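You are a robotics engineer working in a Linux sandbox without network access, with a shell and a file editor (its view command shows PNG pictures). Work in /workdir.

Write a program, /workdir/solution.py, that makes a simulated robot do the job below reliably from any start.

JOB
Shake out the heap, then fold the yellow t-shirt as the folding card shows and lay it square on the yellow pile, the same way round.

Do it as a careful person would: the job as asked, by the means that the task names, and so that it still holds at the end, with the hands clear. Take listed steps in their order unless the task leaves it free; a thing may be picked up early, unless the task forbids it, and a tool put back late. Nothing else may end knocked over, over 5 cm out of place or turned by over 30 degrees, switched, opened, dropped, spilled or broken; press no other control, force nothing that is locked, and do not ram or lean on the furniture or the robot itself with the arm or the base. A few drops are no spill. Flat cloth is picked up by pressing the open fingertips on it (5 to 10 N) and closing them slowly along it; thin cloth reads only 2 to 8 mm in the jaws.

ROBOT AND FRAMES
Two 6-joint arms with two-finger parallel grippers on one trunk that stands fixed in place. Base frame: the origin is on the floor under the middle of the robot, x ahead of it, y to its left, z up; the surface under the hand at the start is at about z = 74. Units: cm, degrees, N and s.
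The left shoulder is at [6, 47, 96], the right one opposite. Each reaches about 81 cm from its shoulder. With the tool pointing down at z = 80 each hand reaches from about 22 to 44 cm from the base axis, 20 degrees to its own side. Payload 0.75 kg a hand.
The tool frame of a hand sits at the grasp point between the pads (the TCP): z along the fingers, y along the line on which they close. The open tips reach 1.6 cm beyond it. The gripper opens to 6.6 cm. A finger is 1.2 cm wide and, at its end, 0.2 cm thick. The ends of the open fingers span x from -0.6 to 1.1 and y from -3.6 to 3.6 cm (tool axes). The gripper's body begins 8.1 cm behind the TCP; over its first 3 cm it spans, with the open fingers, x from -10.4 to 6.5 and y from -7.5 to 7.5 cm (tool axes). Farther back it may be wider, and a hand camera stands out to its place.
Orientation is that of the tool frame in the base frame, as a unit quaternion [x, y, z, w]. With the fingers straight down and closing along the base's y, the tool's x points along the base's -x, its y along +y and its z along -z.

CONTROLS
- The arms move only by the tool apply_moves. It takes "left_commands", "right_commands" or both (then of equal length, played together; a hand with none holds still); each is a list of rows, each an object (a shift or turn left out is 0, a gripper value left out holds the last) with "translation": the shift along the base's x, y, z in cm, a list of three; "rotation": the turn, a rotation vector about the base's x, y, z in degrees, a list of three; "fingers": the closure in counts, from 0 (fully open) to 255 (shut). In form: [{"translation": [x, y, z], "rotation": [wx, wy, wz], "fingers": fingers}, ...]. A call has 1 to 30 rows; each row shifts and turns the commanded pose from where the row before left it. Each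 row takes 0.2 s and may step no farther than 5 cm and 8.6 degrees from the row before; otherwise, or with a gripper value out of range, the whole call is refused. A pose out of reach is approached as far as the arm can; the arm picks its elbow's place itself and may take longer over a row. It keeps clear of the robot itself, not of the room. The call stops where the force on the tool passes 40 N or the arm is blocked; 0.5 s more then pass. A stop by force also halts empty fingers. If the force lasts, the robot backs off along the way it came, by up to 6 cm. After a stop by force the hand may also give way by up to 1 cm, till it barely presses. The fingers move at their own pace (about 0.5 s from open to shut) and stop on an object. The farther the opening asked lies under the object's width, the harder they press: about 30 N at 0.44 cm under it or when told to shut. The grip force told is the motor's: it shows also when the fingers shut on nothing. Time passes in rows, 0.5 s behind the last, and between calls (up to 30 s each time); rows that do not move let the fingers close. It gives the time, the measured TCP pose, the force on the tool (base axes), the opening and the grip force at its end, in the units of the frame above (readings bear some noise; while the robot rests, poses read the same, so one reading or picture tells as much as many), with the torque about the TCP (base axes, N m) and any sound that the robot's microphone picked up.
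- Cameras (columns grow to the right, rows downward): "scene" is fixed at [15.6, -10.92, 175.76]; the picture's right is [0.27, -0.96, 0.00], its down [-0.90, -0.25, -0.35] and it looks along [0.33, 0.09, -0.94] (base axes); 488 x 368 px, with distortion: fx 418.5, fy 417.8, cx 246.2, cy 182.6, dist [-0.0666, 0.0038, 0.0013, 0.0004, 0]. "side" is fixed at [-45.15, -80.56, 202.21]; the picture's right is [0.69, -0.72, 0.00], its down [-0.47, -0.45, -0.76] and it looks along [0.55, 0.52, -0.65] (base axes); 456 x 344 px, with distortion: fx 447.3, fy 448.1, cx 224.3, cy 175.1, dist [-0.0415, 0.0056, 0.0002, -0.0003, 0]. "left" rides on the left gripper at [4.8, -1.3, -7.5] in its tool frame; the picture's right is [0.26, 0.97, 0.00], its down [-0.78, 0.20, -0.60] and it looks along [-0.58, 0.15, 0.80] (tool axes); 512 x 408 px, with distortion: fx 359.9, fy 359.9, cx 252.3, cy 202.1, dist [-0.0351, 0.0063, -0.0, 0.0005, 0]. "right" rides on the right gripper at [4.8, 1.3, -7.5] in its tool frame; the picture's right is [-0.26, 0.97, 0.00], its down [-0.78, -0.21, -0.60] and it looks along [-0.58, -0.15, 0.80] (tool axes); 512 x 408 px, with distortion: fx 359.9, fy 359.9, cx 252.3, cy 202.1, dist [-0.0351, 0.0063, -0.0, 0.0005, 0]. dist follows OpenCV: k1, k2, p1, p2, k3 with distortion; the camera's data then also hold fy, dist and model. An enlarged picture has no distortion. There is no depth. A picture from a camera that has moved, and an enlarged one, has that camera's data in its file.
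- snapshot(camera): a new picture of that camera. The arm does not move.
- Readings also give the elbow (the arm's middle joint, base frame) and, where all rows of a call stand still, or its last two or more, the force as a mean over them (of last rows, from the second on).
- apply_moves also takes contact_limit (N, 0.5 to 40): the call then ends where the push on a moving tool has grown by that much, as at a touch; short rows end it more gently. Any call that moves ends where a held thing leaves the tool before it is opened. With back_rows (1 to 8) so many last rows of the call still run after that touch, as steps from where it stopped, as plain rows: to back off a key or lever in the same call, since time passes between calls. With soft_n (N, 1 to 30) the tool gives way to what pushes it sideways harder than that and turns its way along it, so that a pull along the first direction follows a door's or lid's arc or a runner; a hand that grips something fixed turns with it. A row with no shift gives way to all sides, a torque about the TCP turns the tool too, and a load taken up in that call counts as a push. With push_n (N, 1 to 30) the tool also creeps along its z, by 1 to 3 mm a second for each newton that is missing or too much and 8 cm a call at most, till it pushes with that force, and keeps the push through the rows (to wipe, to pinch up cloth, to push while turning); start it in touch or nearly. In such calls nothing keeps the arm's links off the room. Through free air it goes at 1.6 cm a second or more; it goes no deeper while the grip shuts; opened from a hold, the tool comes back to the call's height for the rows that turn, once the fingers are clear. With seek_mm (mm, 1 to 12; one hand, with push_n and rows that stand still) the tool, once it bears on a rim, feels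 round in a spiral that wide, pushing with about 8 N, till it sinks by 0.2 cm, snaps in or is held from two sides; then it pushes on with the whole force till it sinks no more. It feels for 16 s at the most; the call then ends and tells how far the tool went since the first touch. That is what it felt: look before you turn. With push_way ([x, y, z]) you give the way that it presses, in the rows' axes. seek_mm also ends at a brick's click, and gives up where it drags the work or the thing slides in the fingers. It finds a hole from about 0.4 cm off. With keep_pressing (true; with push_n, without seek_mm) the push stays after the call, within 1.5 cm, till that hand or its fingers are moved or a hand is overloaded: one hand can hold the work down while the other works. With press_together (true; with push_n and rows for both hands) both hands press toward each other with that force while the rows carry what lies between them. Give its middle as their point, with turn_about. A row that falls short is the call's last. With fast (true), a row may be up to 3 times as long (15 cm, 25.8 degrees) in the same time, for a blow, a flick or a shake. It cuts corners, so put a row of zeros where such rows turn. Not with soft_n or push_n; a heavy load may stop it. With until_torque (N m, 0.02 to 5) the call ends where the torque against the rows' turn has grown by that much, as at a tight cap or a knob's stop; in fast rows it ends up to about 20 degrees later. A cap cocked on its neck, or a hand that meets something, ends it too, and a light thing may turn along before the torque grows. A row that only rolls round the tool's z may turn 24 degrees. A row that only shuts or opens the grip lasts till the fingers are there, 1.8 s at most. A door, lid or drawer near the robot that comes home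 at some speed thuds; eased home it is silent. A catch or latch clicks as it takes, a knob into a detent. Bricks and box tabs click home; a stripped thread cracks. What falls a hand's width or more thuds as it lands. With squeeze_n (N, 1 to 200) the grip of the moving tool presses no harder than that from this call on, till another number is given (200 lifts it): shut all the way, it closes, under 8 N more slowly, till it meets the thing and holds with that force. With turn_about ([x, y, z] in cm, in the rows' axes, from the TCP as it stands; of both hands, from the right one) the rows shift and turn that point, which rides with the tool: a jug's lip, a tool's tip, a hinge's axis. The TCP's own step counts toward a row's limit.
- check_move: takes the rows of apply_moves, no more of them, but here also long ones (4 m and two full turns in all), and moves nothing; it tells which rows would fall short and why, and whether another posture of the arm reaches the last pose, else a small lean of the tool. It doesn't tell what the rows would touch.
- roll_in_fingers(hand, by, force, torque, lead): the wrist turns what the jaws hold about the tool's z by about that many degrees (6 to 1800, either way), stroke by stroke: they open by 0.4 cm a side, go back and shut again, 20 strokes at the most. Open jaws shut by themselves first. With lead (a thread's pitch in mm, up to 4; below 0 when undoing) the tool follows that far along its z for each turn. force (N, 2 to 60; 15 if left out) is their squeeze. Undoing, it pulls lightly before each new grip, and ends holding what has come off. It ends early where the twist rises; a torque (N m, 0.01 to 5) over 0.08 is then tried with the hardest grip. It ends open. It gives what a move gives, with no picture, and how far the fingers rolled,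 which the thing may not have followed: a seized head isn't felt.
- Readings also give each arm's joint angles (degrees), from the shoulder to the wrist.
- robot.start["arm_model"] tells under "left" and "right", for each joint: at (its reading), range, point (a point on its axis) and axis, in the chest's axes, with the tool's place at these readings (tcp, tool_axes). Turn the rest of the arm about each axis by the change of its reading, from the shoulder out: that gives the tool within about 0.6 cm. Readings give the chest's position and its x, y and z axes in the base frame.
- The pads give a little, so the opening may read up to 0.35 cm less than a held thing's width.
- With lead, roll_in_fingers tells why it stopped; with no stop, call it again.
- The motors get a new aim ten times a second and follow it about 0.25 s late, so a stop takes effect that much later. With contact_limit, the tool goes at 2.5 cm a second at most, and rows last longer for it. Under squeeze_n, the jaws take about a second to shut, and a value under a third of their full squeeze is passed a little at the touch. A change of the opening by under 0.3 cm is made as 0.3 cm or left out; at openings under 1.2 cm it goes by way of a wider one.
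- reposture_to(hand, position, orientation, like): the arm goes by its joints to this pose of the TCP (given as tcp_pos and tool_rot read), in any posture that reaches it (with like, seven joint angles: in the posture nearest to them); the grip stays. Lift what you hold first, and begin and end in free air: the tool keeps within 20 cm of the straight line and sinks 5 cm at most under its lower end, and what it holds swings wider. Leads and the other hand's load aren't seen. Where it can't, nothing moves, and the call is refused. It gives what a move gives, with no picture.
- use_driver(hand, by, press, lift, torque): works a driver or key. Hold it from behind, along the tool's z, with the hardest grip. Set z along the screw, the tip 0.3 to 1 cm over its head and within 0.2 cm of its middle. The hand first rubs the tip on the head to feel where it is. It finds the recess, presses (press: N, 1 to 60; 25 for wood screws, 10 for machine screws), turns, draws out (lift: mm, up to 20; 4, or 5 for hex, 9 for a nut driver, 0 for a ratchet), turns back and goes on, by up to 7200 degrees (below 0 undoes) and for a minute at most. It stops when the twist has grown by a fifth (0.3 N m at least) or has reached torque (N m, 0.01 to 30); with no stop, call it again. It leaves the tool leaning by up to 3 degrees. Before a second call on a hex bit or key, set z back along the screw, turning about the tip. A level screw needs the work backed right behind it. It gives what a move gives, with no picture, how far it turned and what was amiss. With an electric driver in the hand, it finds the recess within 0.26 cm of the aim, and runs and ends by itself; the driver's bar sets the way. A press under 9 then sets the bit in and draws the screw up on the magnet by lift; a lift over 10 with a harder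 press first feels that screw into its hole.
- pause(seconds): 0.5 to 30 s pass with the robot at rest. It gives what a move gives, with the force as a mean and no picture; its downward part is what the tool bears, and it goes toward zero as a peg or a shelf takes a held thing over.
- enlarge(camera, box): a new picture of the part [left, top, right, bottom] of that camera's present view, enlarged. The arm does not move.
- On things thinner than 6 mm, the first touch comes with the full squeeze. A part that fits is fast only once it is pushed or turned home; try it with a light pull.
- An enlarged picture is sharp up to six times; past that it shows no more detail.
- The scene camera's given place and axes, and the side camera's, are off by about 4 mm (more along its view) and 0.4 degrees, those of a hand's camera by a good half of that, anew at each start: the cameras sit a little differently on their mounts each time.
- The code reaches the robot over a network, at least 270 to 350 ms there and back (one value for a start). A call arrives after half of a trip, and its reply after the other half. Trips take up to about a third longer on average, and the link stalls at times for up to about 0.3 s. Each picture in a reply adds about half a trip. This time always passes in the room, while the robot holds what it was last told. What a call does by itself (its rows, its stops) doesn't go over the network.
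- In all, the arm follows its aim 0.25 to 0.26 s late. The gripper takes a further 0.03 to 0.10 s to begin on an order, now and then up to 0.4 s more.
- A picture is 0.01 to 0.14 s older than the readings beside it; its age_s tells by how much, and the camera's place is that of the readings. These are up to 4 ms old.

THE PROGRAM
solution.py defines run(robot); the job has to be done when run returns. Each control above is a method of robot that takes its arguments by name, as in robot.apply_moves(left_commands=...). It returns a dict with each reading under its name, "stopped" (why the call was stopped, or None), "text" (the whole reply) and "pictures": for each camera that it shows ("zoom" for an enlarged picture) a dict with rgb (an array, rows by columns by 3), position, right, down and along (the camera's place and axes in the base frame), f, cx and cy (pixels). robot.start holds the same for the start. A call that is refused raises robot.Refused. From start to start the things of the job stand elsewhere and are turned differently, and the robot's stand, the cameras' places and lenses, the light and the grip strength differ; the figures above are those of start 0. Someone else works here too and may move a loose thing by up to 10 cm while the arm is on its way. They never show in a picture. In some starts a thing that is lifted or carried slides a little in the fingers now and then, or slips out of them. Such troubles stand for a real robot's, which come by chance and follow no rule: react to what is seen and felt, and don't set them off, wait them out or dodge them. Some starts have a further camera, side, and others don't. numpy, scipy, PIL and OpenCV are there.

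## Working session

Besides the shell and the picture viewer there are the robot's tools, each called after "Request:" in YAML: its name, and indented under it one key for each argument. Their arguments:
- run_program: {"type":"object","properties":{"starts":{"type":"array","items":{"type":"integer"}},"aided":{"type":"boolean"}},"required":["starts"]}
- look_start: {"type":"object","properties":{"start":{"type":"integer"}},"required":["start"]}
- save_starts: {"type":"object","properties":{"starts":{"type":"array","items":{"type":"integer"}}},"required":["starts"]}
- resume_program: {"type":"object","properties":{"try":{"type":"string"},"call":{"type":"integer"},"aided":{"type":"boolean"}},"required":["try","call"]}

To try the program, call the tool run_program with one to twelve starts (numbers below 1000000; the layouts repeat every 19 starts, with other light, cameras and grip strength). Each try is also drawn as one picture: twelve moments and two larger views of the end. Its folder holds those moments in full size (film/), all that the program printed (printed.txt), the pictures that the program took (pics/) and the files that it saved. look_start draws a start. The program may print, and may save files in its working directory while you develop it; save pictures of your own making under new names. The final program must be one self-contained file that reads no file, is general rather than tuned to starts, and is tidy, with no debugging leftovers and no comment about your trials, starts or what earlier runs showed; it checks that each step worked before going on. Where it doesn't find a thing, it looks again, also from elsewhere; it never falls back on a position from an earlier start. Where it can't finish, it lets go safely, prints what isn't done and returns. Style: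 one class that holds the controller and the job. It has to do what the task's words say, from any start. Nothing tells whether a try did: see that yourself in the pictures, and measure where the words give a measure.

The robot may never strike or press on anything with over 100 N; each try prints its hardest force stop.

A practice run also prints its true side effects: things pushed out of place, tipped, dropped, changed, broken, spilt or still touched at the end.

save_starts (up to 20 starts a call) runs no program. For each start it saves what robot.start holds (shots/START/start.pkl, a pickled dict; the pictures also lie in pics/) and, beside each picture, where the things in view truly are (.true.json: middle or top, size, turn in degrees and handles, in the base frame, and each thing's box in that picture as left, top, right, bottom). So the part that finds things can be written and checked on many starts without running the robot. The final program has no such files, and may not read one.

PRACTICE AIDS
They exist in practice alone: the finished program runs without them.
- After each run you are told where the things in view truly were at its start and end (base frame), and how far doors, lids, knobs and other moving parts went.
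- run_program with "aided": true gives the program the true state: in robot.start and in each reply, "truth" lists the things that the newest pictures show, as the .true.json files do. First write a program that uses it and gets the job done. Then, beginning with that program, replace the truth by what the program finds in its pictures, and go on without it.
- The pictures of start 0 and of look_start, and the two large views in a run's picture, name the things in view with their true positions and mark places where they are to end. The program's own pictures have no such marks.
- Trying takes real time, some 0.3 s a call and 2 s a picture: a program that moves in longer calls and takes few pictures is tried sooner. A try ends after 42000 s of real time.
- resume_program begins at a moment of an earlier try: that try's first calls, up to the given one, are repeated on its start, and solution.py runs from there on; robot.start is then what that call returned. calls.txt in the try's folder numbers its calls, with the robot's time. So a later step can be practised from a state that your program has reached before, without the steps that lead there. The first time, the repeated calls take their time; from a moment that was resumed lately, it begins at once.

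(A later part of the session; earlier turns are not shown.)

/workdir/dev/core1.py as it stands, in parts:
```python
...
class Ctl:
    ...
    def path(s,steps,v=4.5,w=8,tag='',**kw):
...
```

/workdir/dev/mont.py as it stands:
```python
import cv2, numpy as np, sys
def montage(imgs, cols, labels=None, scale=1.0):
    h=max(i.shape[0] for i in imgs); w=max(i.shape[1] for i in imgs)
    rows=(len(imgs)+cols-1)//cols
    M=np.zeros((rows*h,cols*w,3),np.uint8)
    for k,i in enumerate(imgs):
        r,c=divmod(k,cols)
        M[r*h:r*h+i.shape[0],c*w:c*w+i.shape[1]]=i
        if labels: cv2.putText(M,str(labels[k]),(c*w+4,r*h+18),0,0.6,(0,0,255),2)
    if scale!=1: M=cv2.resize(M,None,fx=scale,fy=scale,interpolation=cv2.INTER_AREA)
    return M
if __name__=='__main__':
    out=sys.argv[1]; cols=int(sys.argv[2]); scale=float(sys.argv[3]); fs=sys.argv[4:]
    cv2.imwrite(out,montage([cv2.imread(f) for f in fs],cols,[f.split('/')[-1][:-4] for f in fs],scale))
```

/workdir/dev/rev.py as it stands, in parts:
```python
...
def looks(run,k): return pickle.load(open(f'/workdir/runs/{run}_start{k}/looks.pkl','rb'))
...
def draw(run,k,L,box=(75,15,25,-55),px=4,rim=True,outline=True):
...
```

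View /workdir/tmp/a.png

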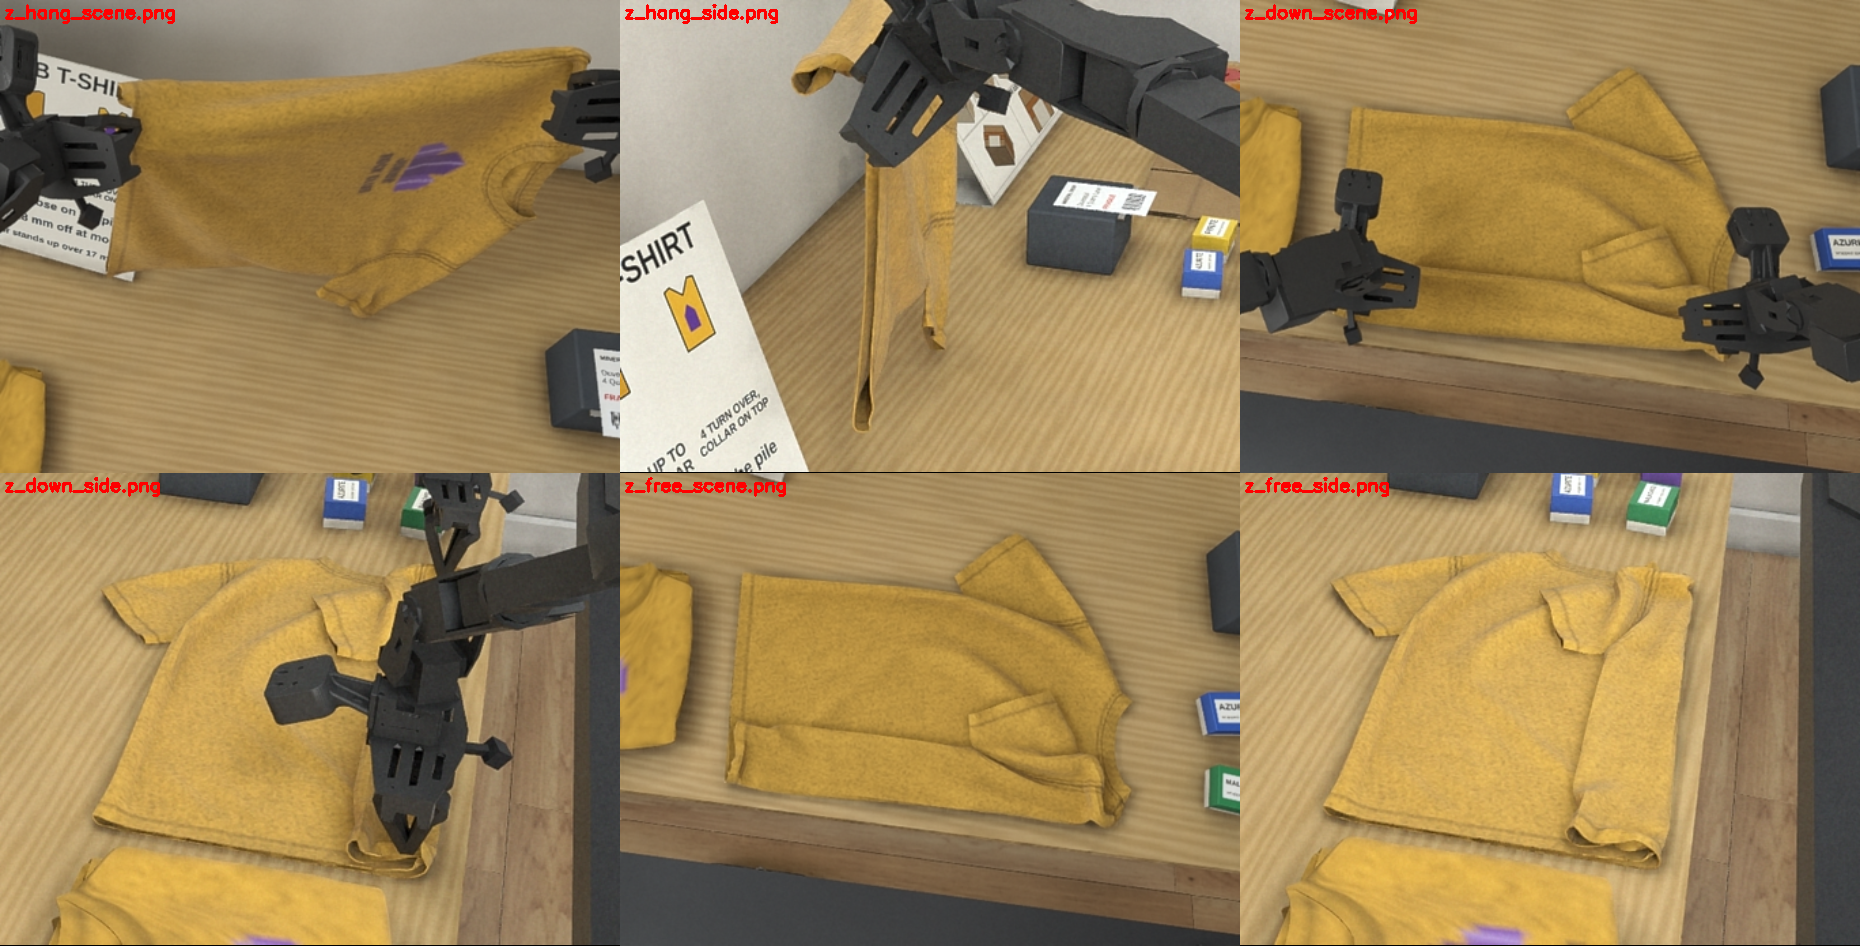

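```bash
cd /workdir; python - <<'EOF'
import sys; sys.path.insert(0,'dev')
from rev import *
ims=[];lab=[]
for run,k in (('013',1),('013',15),('013',0),('013',26)):
    for L in looks(run,k):
        if re.search('loose|trail|drape|survey',L['name']):
            ims.append(draw(run,k,L,box=(75,15,30,-60),px=3.2)); lab.append(f"{k} {L['name'][:3]} {L['name'][-5:]}")
cv2.imwrite('tmp/a.png',montage(ims,6,lab,1))
EOF
```

```text
(no output)
```

```bash
cd /workdir; ls; ls dev src; wc -l src/*.py dev/x.py dev/wrap.py
```

```text
__pycache__
dev
pics
runs
shots
solution.py
src
start0
tmp
dev:
_e.py
b.sh
b_job_v2.py
b_job_v2b.py
build.sh
core0.py
core1.py
core2.py
e1.py
e10s.py
e2.py
e2s.py
e3.py
e3s.py
e4.py
e4s.py
e5.py
e5s.py
e6.py
e6s.py
e7.py
e7s.py
e8.py
e8s.py
e9s.py
geo.py
mock.py
mock2.py
mock3.py
mont.py
pinches.py
rev.py
see0.py
show.py
v1.py
v2.py
wrap.py
x.py

src:
a_base.py
b_job.py
  420 src/a_base.py
  712 src/b_job.py
  260 dev/x.py
  122 dev/wrap.py
 1514 total
```

View /workdir/tmp/a.png

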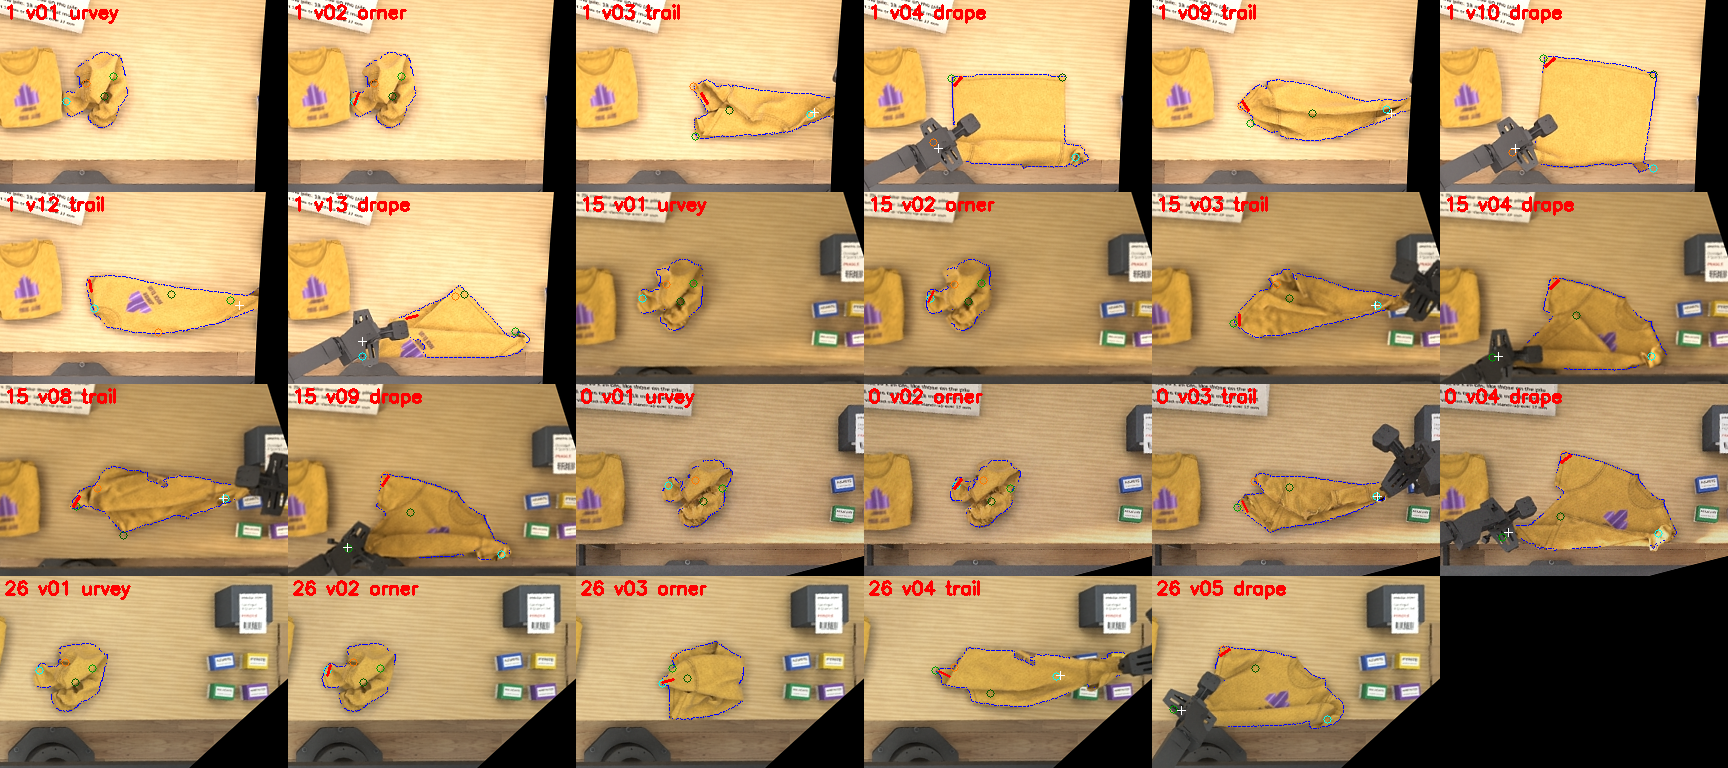

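```bash
cd /workdir; cat src/a_base.py
```

```text
"""Shake out a t-shirt, fold it as the card shows and lay it square on its pile.

Lengths are in cm and angles in degrees. A hand's pose is six numbers: the place
of its fingertips, the lean of its fingers (a vector in the table's plane) and
its twist (the bearing of the side that faces away from its camera).
"""
from contextlib import suppress
from itertools import islice, product
from types import SimpleNamespace

import cv2
import numpy as np
from scipy import ndimage
from scipy.spatial import cKDTree
from scipy.spatial.transform import Rotation
from scipy.stats import siegelslopes

HANDS = ('left', 'right')
TABLE = 74.0
UP, RISE = np.eye(3)[2], np.eye(6)[2]
ROBOT_FRONT, DECK_EDGE = 19.4, (18.0, 82.0)
SHOULDER = {'left': np.array([6.0, 47.0, 96.0]), 'right': np.array([6.0, -47.0, 96.0])}
PARKED = {'left': (20, 62, 104), 'right': (20, -66, 104)}
UPPER_ARM, FOREARM, HAND, FINGERTIP = 30.6, 30.0, 21.6, 1.6
FULL_OPENING, PLAIN_SPEED = 6.6, 4.5
FINGERS_DOWN = Rotation.from_quat([0, 1, 0, 0])
LEANS = np.array(sorted(np.arange(-60, 130.5, 0.5), key=abs))

# Likely errors: five joints of each arm, then the scene camera's place and direction.
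ERROR_SIZES = np.r_[np.radians([1.5, 1.0, 1.0, 3.5, 2.0] * 2), [0.4] * 3, np.radians([0.4] * 3)]

# The flat shirt, as (across, toward the collar) from the middle between its sleeve tips.
HALF_OUTLINE = np.array([(0, 10.6), (5.8, 12.5), (14.7, 8.8), (21, 5), (26, 0),
                         (21, -7.8), (17, -7), (16, -35), (0, -35)])
OUTLINE = np.vstack([HALF_OUTLINE, HALF_OUTLINE[-2:0:-1] * (-1, 1)])
SLEEVE_TIP, HEM_CORNER = HALF_OUTLINE[4], HALF_OUTLINE[7]

# A folded shirt, as (across, toward the collar) from its middle.
FOLDED_HALF = np.array([10.1, 12.2])
PRINT_BELOW_MIDDLE = 3.1
PILE_TOP = TABLE + 4.1

# Pictures are redrawn as top views on this grid.
PIXELS, FAR_LEFT, GRID_SHAPE = 5, np.array([90.0, 65.0]), (400, 680)


def expect(condition, complaint):
    if not condition:
        raise RuntimeError(complaint)


def norm(v):
    return np.linalg.norm(v, axis=-1)


def unit(v):
    return np.asarray(v, float) / np.maximum(norm(v), 1e-9)[..., None]


def heading(angle):
    return np.stack([np.cos(np.radians(angle)), np.sin(np.radians(angle))], -1)


def bearing(v):
    return np.degrees(np.arctan2(v[1], v[0]))


def wrap(angle, period=360):
    return (angle + period / 2) % period - period / 2


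def at(point, z):
    return np.array([point[0], point[1], z], float)


def axes(angle):
    """Rows: a shirt's across and collar directions, when its collar points along angle."""
    return np.array([heading(angle + 90), heading(angle)])


def place(local, frame):
    """From a shirt's own coordinates to the table's; frame is (x, y, collar bearing)."""
    return frame[:2] + np.asarray(local) @ axes(frame[2])


def local(points, frame):
    return (np.asarray(points)[..., :2] - frame[:2]) @ axes(frame[2]).T


# ---------------------------------------------------------------- arm geometry

def swing(lean):
    lean = np.asarray(lean, float)
    return Rotation.from_rotvec(np.stack([lean[..., 1], -lean[..., 0], 0 * lean[..., 0]], -1), degrees=True)


def lean_of(direction):
    return unit(direction[:2]) * np.degrees(np.arctan2(norm(direction[:2]), -direction[2]))


def orientation(pose):
    return swing(pose[3:5]) * Rotation.from_euler('z', pose[5], degrees=True) * FINGERS_DOWN


def outward(hand, point):
    return bearing(np.asarray(point)[:2] - SHOULDER[hand][:2])


def limbs(hand, tip, direction):
    """The wrist as seen from the shoulder, and the forearm's direction."""
    wrist = tip - HAND * direction - SHOULDER[hand]
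    span = norm(wrist)
    bend = np.arccos(np.clip((FOREARM ** 2 + span ** 2 - UPPER_ARM ** 2) / (2 * FOREARM * span), -1, 1))
    pitch = (np.arctan2(wrist[..., 2], norm(wrist[..., :2])) - bend)[..., None]
    return wrist, np.concatenate([unit(wrist[..., :2]) * np.cos(pitch), np.sin(pitch)], -1)


def arm_can(hand, tip, leans, stretch=57.5):
    """For each lean: the arm reaches tip, and its wrist stays bent downward."""
    direction = swing(leans).apply(-UP)
    wrist, forearm = limbs(hand, tip, direction)
    straight = (direction * forearm).sum(-1)
    downward = (np.cross(forearm, direction) * np.cross(UP, wrist)).sum(-1) > 0
    return ((norm(wrist) <= stretch) & (norm(wrist[..., :2]) > 14) & downward
            & (straight < np.cos(np.radians(15))) & (straight > -0.4))


def within_reach(hand, pose):
    """The nearest pose that the arm can take: leaning first, and only then falling short."""
    pose = np.array(pose, float)
    for _ in range(200):
        away = pose[:3] - SHOULDER[hand]
        leans = pose[3:5] + LEANS[:, None] * unit(away[:2])
        for stretch in (57.5, 58.2, 58.8):
            possible = arm_can(hand, pose[:3], leans, stretch)
            if possible.any():
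                pose[3:5] = leans[possible.argmax()]
                return pose
        pose[:2] -= 0.25 * unit(away[:2]) * np.sign(norm(away) - 45)
    return pose


def bulk(hand, pose):
    """Balls that enclose a gripper and its forearm: their middles and radii."""
    rotation = orientation(pose)
    wrist, forearm = limbs(hand, pose[:3], rotation.apply(UP))
    gripper = pose[:3] + rotation.apply([(0, 0, -11), (0, 0, -16), (-8, 0, -11.5)])
    middles = np.vstack([gripper, SHOULDER[hand] + wrist - np.array([[0], [8], [16]]) * forearm])
    return middles, np.array([6.3, 6.3, 3.2, 5, 4.5, 4.5])


def off_deck(pose):
    """How far a gripper stays from the deck that carries the arms."""
    parts = pose[:3] + orientation(pose).apply([(-8, 0, -11.5), (5, 0, -9.5), (0, 5, -11.2), (0, -5, -11.2), (0, 0, -18)])
    return (norm(np.maximum(parts[:, ::2] - DECK_EDGE, 0)) - (3.2, 2, 3.2, 3.2, 5)).min()


def clearance(one, other):
    return (norm(one[0][:, None] - other[0]) - one[1][:, None] - other[1]).min()


def kept_apart(poses):
    """Poses for both hands, with the grippers leaning away from each other as far as is needed."""
    poses = {hand: within_reach(hand, pose) for hand, pose in poses.items()}
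    for _ in range(20):
        left, right = (bulk(hand, poses[hand]) for hand in HANDS)
        if clearance(left, right) > 1.2:
            break
        apart = unit((left[0][0] - right[0][0])[:2]) + (0, 1)
        for hand, sign in zip(HANDS, (-1, 1)):
            leaned = within_reach(hand, poses[hand] + np.r_[0, 0, 0, 2 * sign * apart, 0])
            if off_deck(leaned) > 1:
                poses[hand] = leaned
    return poses


def resampled(route, where, marks=None):
    marks = np.linspace(0, 1, len(route)) if marks is None else marks
    return np.stack([np.interp(where, marks, column) for column in np.transpose(route)], -1)


def arc(start, end, height):
    """Poses from start to end along half an ellipse."""
    angle = np.linspace(0, np.pi, 13)[1:, None]
    return start + (end - start) * (1 - np.cos(angle)) / 2 + np.sin(angle) * height * RISE


def error_terms(hand, tip, direction, camera):
    """How errors of the arms' joints and of the camera's mount shift a hand in the picture, and turn it."""
    wrist, forearm = limbs(hand, tip, direction)
    level = unit(np.cross(UP, wrist))
    joint_axes = np.array([UP, level, level, forearm, unit(np.cross(forearm, direction))])
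    pivots = SHOULDER[hand] + np.array([0 * UP, 0 * UP, wrist - FOREARM * forearm, wrist, wrist])
    own = slice(5 * HANDS.index(hand), 5 * HANDS.index(hand) + 5)
    shift, turn = np.zeros((2, 3, len(ERROR_SIZES)))
    shift[:, own], turn[:, own] = np.cross(joint_axes, tip - pivots).T, joint_axes.T
    ray = tip - camera
    shift[:, 10:] = np.hstack([np.eye(3), np.cross(np.eye(3), ray).T])
    return shift[:2] - np.outer(ray[:2] / ray[2], shift[2]), turn


def fit_errors(terms, measured):
    """The most plausible errors that explain the measurements; stray ones count for little."""
    terms, measured = np.array(terms) * ERROR_SIZES / 0.12, np.array(measured) / 0.12
    weight = np.ones(len(measured))
    for _ in range(10):
        errors = np.linalg.solve(terms.T * weight @ terms + np.eye(len(ERROR_SIZES)), terms.T * weight @ measured)
        weight = 1 / (1 + ((terms @ errors - measured) / 2) ** 2)
    return errors * ERROR_SIZES


# ---------------------------------------------------------------- pictures

def to_cell(points):
    return ((FAR_LEFT - np.asarray(points)[..., :2]) * PIXELS)[..., ::-1]


def from_cell(cells):
    return FAR_LEFT - np.asarray(cells)[..., ::-1] / PIXELS


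GRID = from_cell(np.stack(np.meshgrid(np.arange(GRID_SHAPE[1]), np.arange(GRID_SHAPE[0])), -1))


def sample(image, points):
    cells = np.moveaxis(to_cell(points)[..., ::-1], -1, 0)
    return ndimage.map_coordinates(image.astype(np.float32), cells.reshape(2, -1), order=1).reshape(cells.shape[1:])


def disc(radius):
    size = 2 * round(radius * PIXELS) + 1
    return cv2.getStructuringElement(cv2.MORPH_ELLIPSE, (size, size))


def grow(mask, radius):
    return cv2.dilate(mask.astype(np.uint8), disc(radius)) > 0


def shrink(mask, radius):
    return cv2.erode(mask.astype(np.uint8), disc(radius)) > 0


def depth_in(mask):
    """Distance from the mask's border: positive inside it, negative outside."""
    inside, outside = (cv2.distanceTransform(m.astype(np.uint8), cv2.DIST_L2, 5) for m in (mask, ~mask))
    return (inside - outside - np.where(mask, 0.5, -0.5)) / PIXELS


def largest(mask):
    labels, count = ndimage.label(mask)
    return labels == 1 + np.bincount(labels.ravel())[1:].argmax() if count else mask


def border(mask):
    return mask & ~ndimage.binary_erosion(mask)


def project(picture, points):
    offset = np.asarray(points, float) - picture['position']
    x, y = (offset @ picture[axis] / (offset @ picture['along']) for axis in ('right', 'down'))
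    if picture.get('dist') is not None:
        k1, k2, p1, p2, k3 = picture['dist']
        r2 = x * x + y * y
        gain = 1 + k1 * r2 + k2 * r2 ** 2 + k3 * r2 ** 3
        x, y = (x * gain + 2 * p1 * x * y + p2 * (r2 + 2 * x * x),
                y * gain + p1 * (r2 + 2 * y * y) + 2 * p2 * x * y)
    return np.stack([picture['f'] * x + picture['cx'], picture.get('fy', picture['f']) * y + picture['cy']], -1)


def wood_tint(green, tint, seen):
    """The table's tint at each brightness: it fades where sunlight nearly blinds the camera."""
    even = ndimage.maximum_filter(green, 7) - ndimage.minimum_filter(green, 7) < 0.13 * green
    plain = seen & even & (green > 60)
    counts = np.histogram2d(green[plain], tint[plain], [np.arange(0, 261, 4), np.arange(0.1, 0.581, 0.01)])[0]
    counts = ndimage.gaussian_filter(counts, (0.7, 1.2))
    first, commonest = np.unravel_index(counts.argmax(), counts.shape)
    ridge = np.zeros(len(counts))
    for levels in (range(first, len(counts)), range(first, -1, -1)):
        index = commonest
        for level in levels:
            lowest = max(index - 4, 0)
            near = counts[level, lowest:index + 4]
            if near.max() > 4:
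                index = lowest + near.argmax()
            ridge[level] = 0.105 + 0.01 * index
    return np.interp(green, np.arange(2, 260, 4), ndimage.gaussian_filter1d(ridge, 1))


def top_view(picture, z=TABLE + 0.4):
    """The picture as seen from straight above at height z, sorted by colour."""
    points = np.dstack([GRID, np.full(GRID_SHAPE, z)])
    pixels = project(picture, points).astype(np.float32)
    ahead = unit(points - picture['position']) @ picture['along'] > 0.6
    seen = ahead & ((pixels > 1) & (pixels < np.array(picture['rgb'].shape[1::-1]) - 2)).all(-1)
    rgb = cv2.remap(picture['rgb'], pixels[..., 0], pixels[..., 1], cv2.INTER_LINEAR, borderMode=cv2.BORDER_REPLICATE)
    red, green, blue = np.moveaxis(cv2.GaussianBlur(rgb.astype(np.float32), (0, 0), 0.9) + 2, -1, 0)
    tint = np.log(green / blue)
    excess = tint - wood_tint(green, tint, seen)
    white = max(np.percentile(green[seen], 99.9), 215)
    warm = seen & (red > 0.97 * green)
    yellow = warm & (green > 30) & (excess > np.clip(0.0033 * (white - green), 0.035, 0.19))
    wood = warm & ~yellow & (green > 45) & (excess > -0.13) & (tint > 0.14)
    purple = seen & (tint < -0.12) & (red > 1.1 * green)
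    return SimpleNamespace(rgb=rgb, green=green, seen=seen, yellow=yellow, wood=wood, purple=purple)


def find_fingertips(picture, tip, rotation):
    """Where an enlarged picture shows the end of the shut fingers, at the height of tip."""
    red, _, blue = np.moveaxis(cv2.GaussianBlur(picture['rgb'].astype(np.float32), (0, 0), 1.5) + 2, -1, 0)
    warmth, background = np.log(red / blue), np.percentile(red, 70)
    darkest = red <= np.percentile(red, 5)
    grey = (abs(warmth - np.median(warmth[darkest]) - 0.05) < 0.3) & (red < 0.72 * background)
    pixels = np.argwhere(largest(ndimage.binary_opening(grey, iterations=2)))[:, ::-1]
    if len(pixels) < 200:
        return None
    origin, behind, beside = project(picture, [tip, tip - rotation.apply(UP), tip + rotation.apply([1, 0, 0])])
    basis = np.array([origin - behind, beside - origin])
    along, across = np.linalg.solve(basis.T, (pixels - origin).T)
    end = np.sort(along)[-10]
    across = across[abs(along - end + 0.5) < 0.08]
    if len(across) < 5 or not 1.05 < np.ptp(across) < 2.0:
        return None
    u, v = origin + np.array([end, (across.min() + across.max()) / 2 + 0.1]) @ basis
    ray = (np.array(picture['along']) + np.array(picture['right']) * (u - picture['cx']) / picture['f']
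           + np.array(picture['down']) * (v - picture['cy']) / picture['f'])
    found = picture['position'] + ray * (tip[2] - picture['position'][2]) / ray[2]
    return found[:2] if norm(found - tip) < 4.5 else None


def find_front_edge(view):
    """The table's front edge, as its distance from the robot and the bearing of its normal.

    It is the clearest straight change of colour between the robot and the cloth.
    """
    red, green, blue = np.moveaxis(np.log(view.rgb + 4.0), -1, 0)
    cloth = largest(shrink(view.yellow, 1))
    angles, distances, along = np.arange(-54.0, 55.0), np.arange(16, 48, 0.25), np.arange(-50.0, 50.0)
    lines = np.array([distances[:, None, None] * heading(a) + along[:, None] * heading(a + 90) for a in angles])
    wood = sample(view.wood & shrink(view.seen, 1.5) & ~grow(cloth, 2), lines)[:, 8:] > 0.5
    change = 0
    for shade, step in ((green, 0.3), (red - green, 0.05), (green - blue, 0.2)):
        values = sample(shade, lines)
        change += (np.clip((values[:, 6:-2] - values[:, 2:-6]) / step, -1, 1) * wood).sum(-1) ** 2
    distances = distances[4:-4]
    possible = (distances > ROBOT_FRONT) & (distances < (GRID[cloth] @ heading(angles).T).min(0, initial=40)[:, None])
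    score = change * distances * possible * (change == ndimage.maximum_filter(change, (5, 9)))
    row, column = np.unravel_index(score.argmax(), score.shape)
    return distances[column], angles[row]


def find_folded(view, near=None):
    """The frame of the folded shirt whose print shows in a view at its height, or None."""
    cloth = ndimage.binary_fill_holes(view.yellow | view.purple)
    evidence = ndimage.gaussian_filter(cloth.astype(np.float32) - (~cloth & view.wood), 1.5)
    steps = np.linspace(-1, 1, 13)[:, None]
    sides = [(steps * (0, 8) + (9.8 * sign, 0), (sign, 0)) for sign in (1, -1)]
    sides += [(steps * (7.5, 0) + (0, 11.6 * sign - 0.3), (0, sign)) for sign in (1, -1)]
    rim, away = np.vstack([p for p, _ in sides]), np.repeat([d for _, d in sides], len(steps), 0)
    offsets = np.linspace(0.3, 2.1, 7)[:, None, None] * away
    labels, count = ndimage.label(view.purple & cloth)
    best, best_score = None, 0.45
    for label in range(1, count + 1):
        spot = GRID[labels == label]
        if not 18 < len(spot) / PIXELS ** 2 < 42 or (near is not None and norm(spot.mean(0) - near[:2]) > 20):
            continue
        frames = np.array([np.r_[spot.mean(0) + PRINT_BELOW_MIDDLE * heading(a), a] for a in np.arange(-180, 180, 0.5)])
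        contrast = sample(evidence, np.array([[place(rim - offsets, f), place(rim + offsets, f)] for f in frames]))
        score = ndimage.gaussian_filter1d((contrast[:, 0] - contrast[:, 1]).mean((1, 2)) / 2, 3, mode='wrap')
        if score.max() > best_score:
            best, best_score = frames[score.argmax()], score.max()
    return best


def register(points, outline, frame, hold_turn=0.0):
    """Fit a frame so that the points lie on the outline. Returns it and the points' distances."""
    tree, frame = cKDTree(outline), np.array(frame, float)
    for scale in np.geomspace(4, 0.7, 60):
        own = local(points, frame)
        distance, nearest = tree.query(own)
        weight = 1 / (1 + (distance / scale) ** 2)
        weight /= weight.sum()
        here, there = own - weight @ own, outline[nearest] - weight @ outline[nearest]
        turn = np.arctan2(weight @ (here[:, 0] * there[:, 1] - here[:, 1] * there[:, 0]),
                          weight @ (here * there).sum(-1) + hold_turn)
        middle = place(weight @ own, frame)
        frame[2] += np.degrees(turn)
        frame[:2] = middle - (weight @ outline[nearest]) @ axes(frame[2])
    return frame, distance


def traced(polygon, step=0.2):
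    """Points all along a closed polygon."""
    return np.vstack([np.linspace(a, b, int(norm(b - a) / step) + 1, endpoint=False)
                      for a, b in zip(polygon, np.roll(polygon, -1, 0))])


def furthest(points, direction):
    """The corner of a set of points that lies furthest in a direction."""
    reach = points @ unit(direction)
    return points[reach > reach.max() - 0.25].mean(0)


def loose_corner(shirt):
    """The far corner of the part that sticks out furthest from the body of the cloth."""
    radius = min(5.0, 0.8 * depth_in(shirt).max())
    body = largest(grow(shrink(shirt, radius), radius))
    length = -depth_in(body) * shirt
    end = GRID.reshape(-1, 2)[length.argmax()]
    part = shirt & (length > 0.4 * length.max()) & (norm(GRID - end) < 9)
    return furthest(GRID[part], unit(end - GRID[body].mean(0)) + (0.9, 0))


def half_spans(frame):
    """How far a folded shirt reaches from its middle along the table's x and y."""
    return FOLDED_HALF @ abs(axes(frame[2]))


def after_push(frame, way, length, turn):
    """Where a folded shirt gets to if it is pushed along the bearing way while it turns steadily."""
    return frame + np.r_[length * heading(way + turn / 2), turn]
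```

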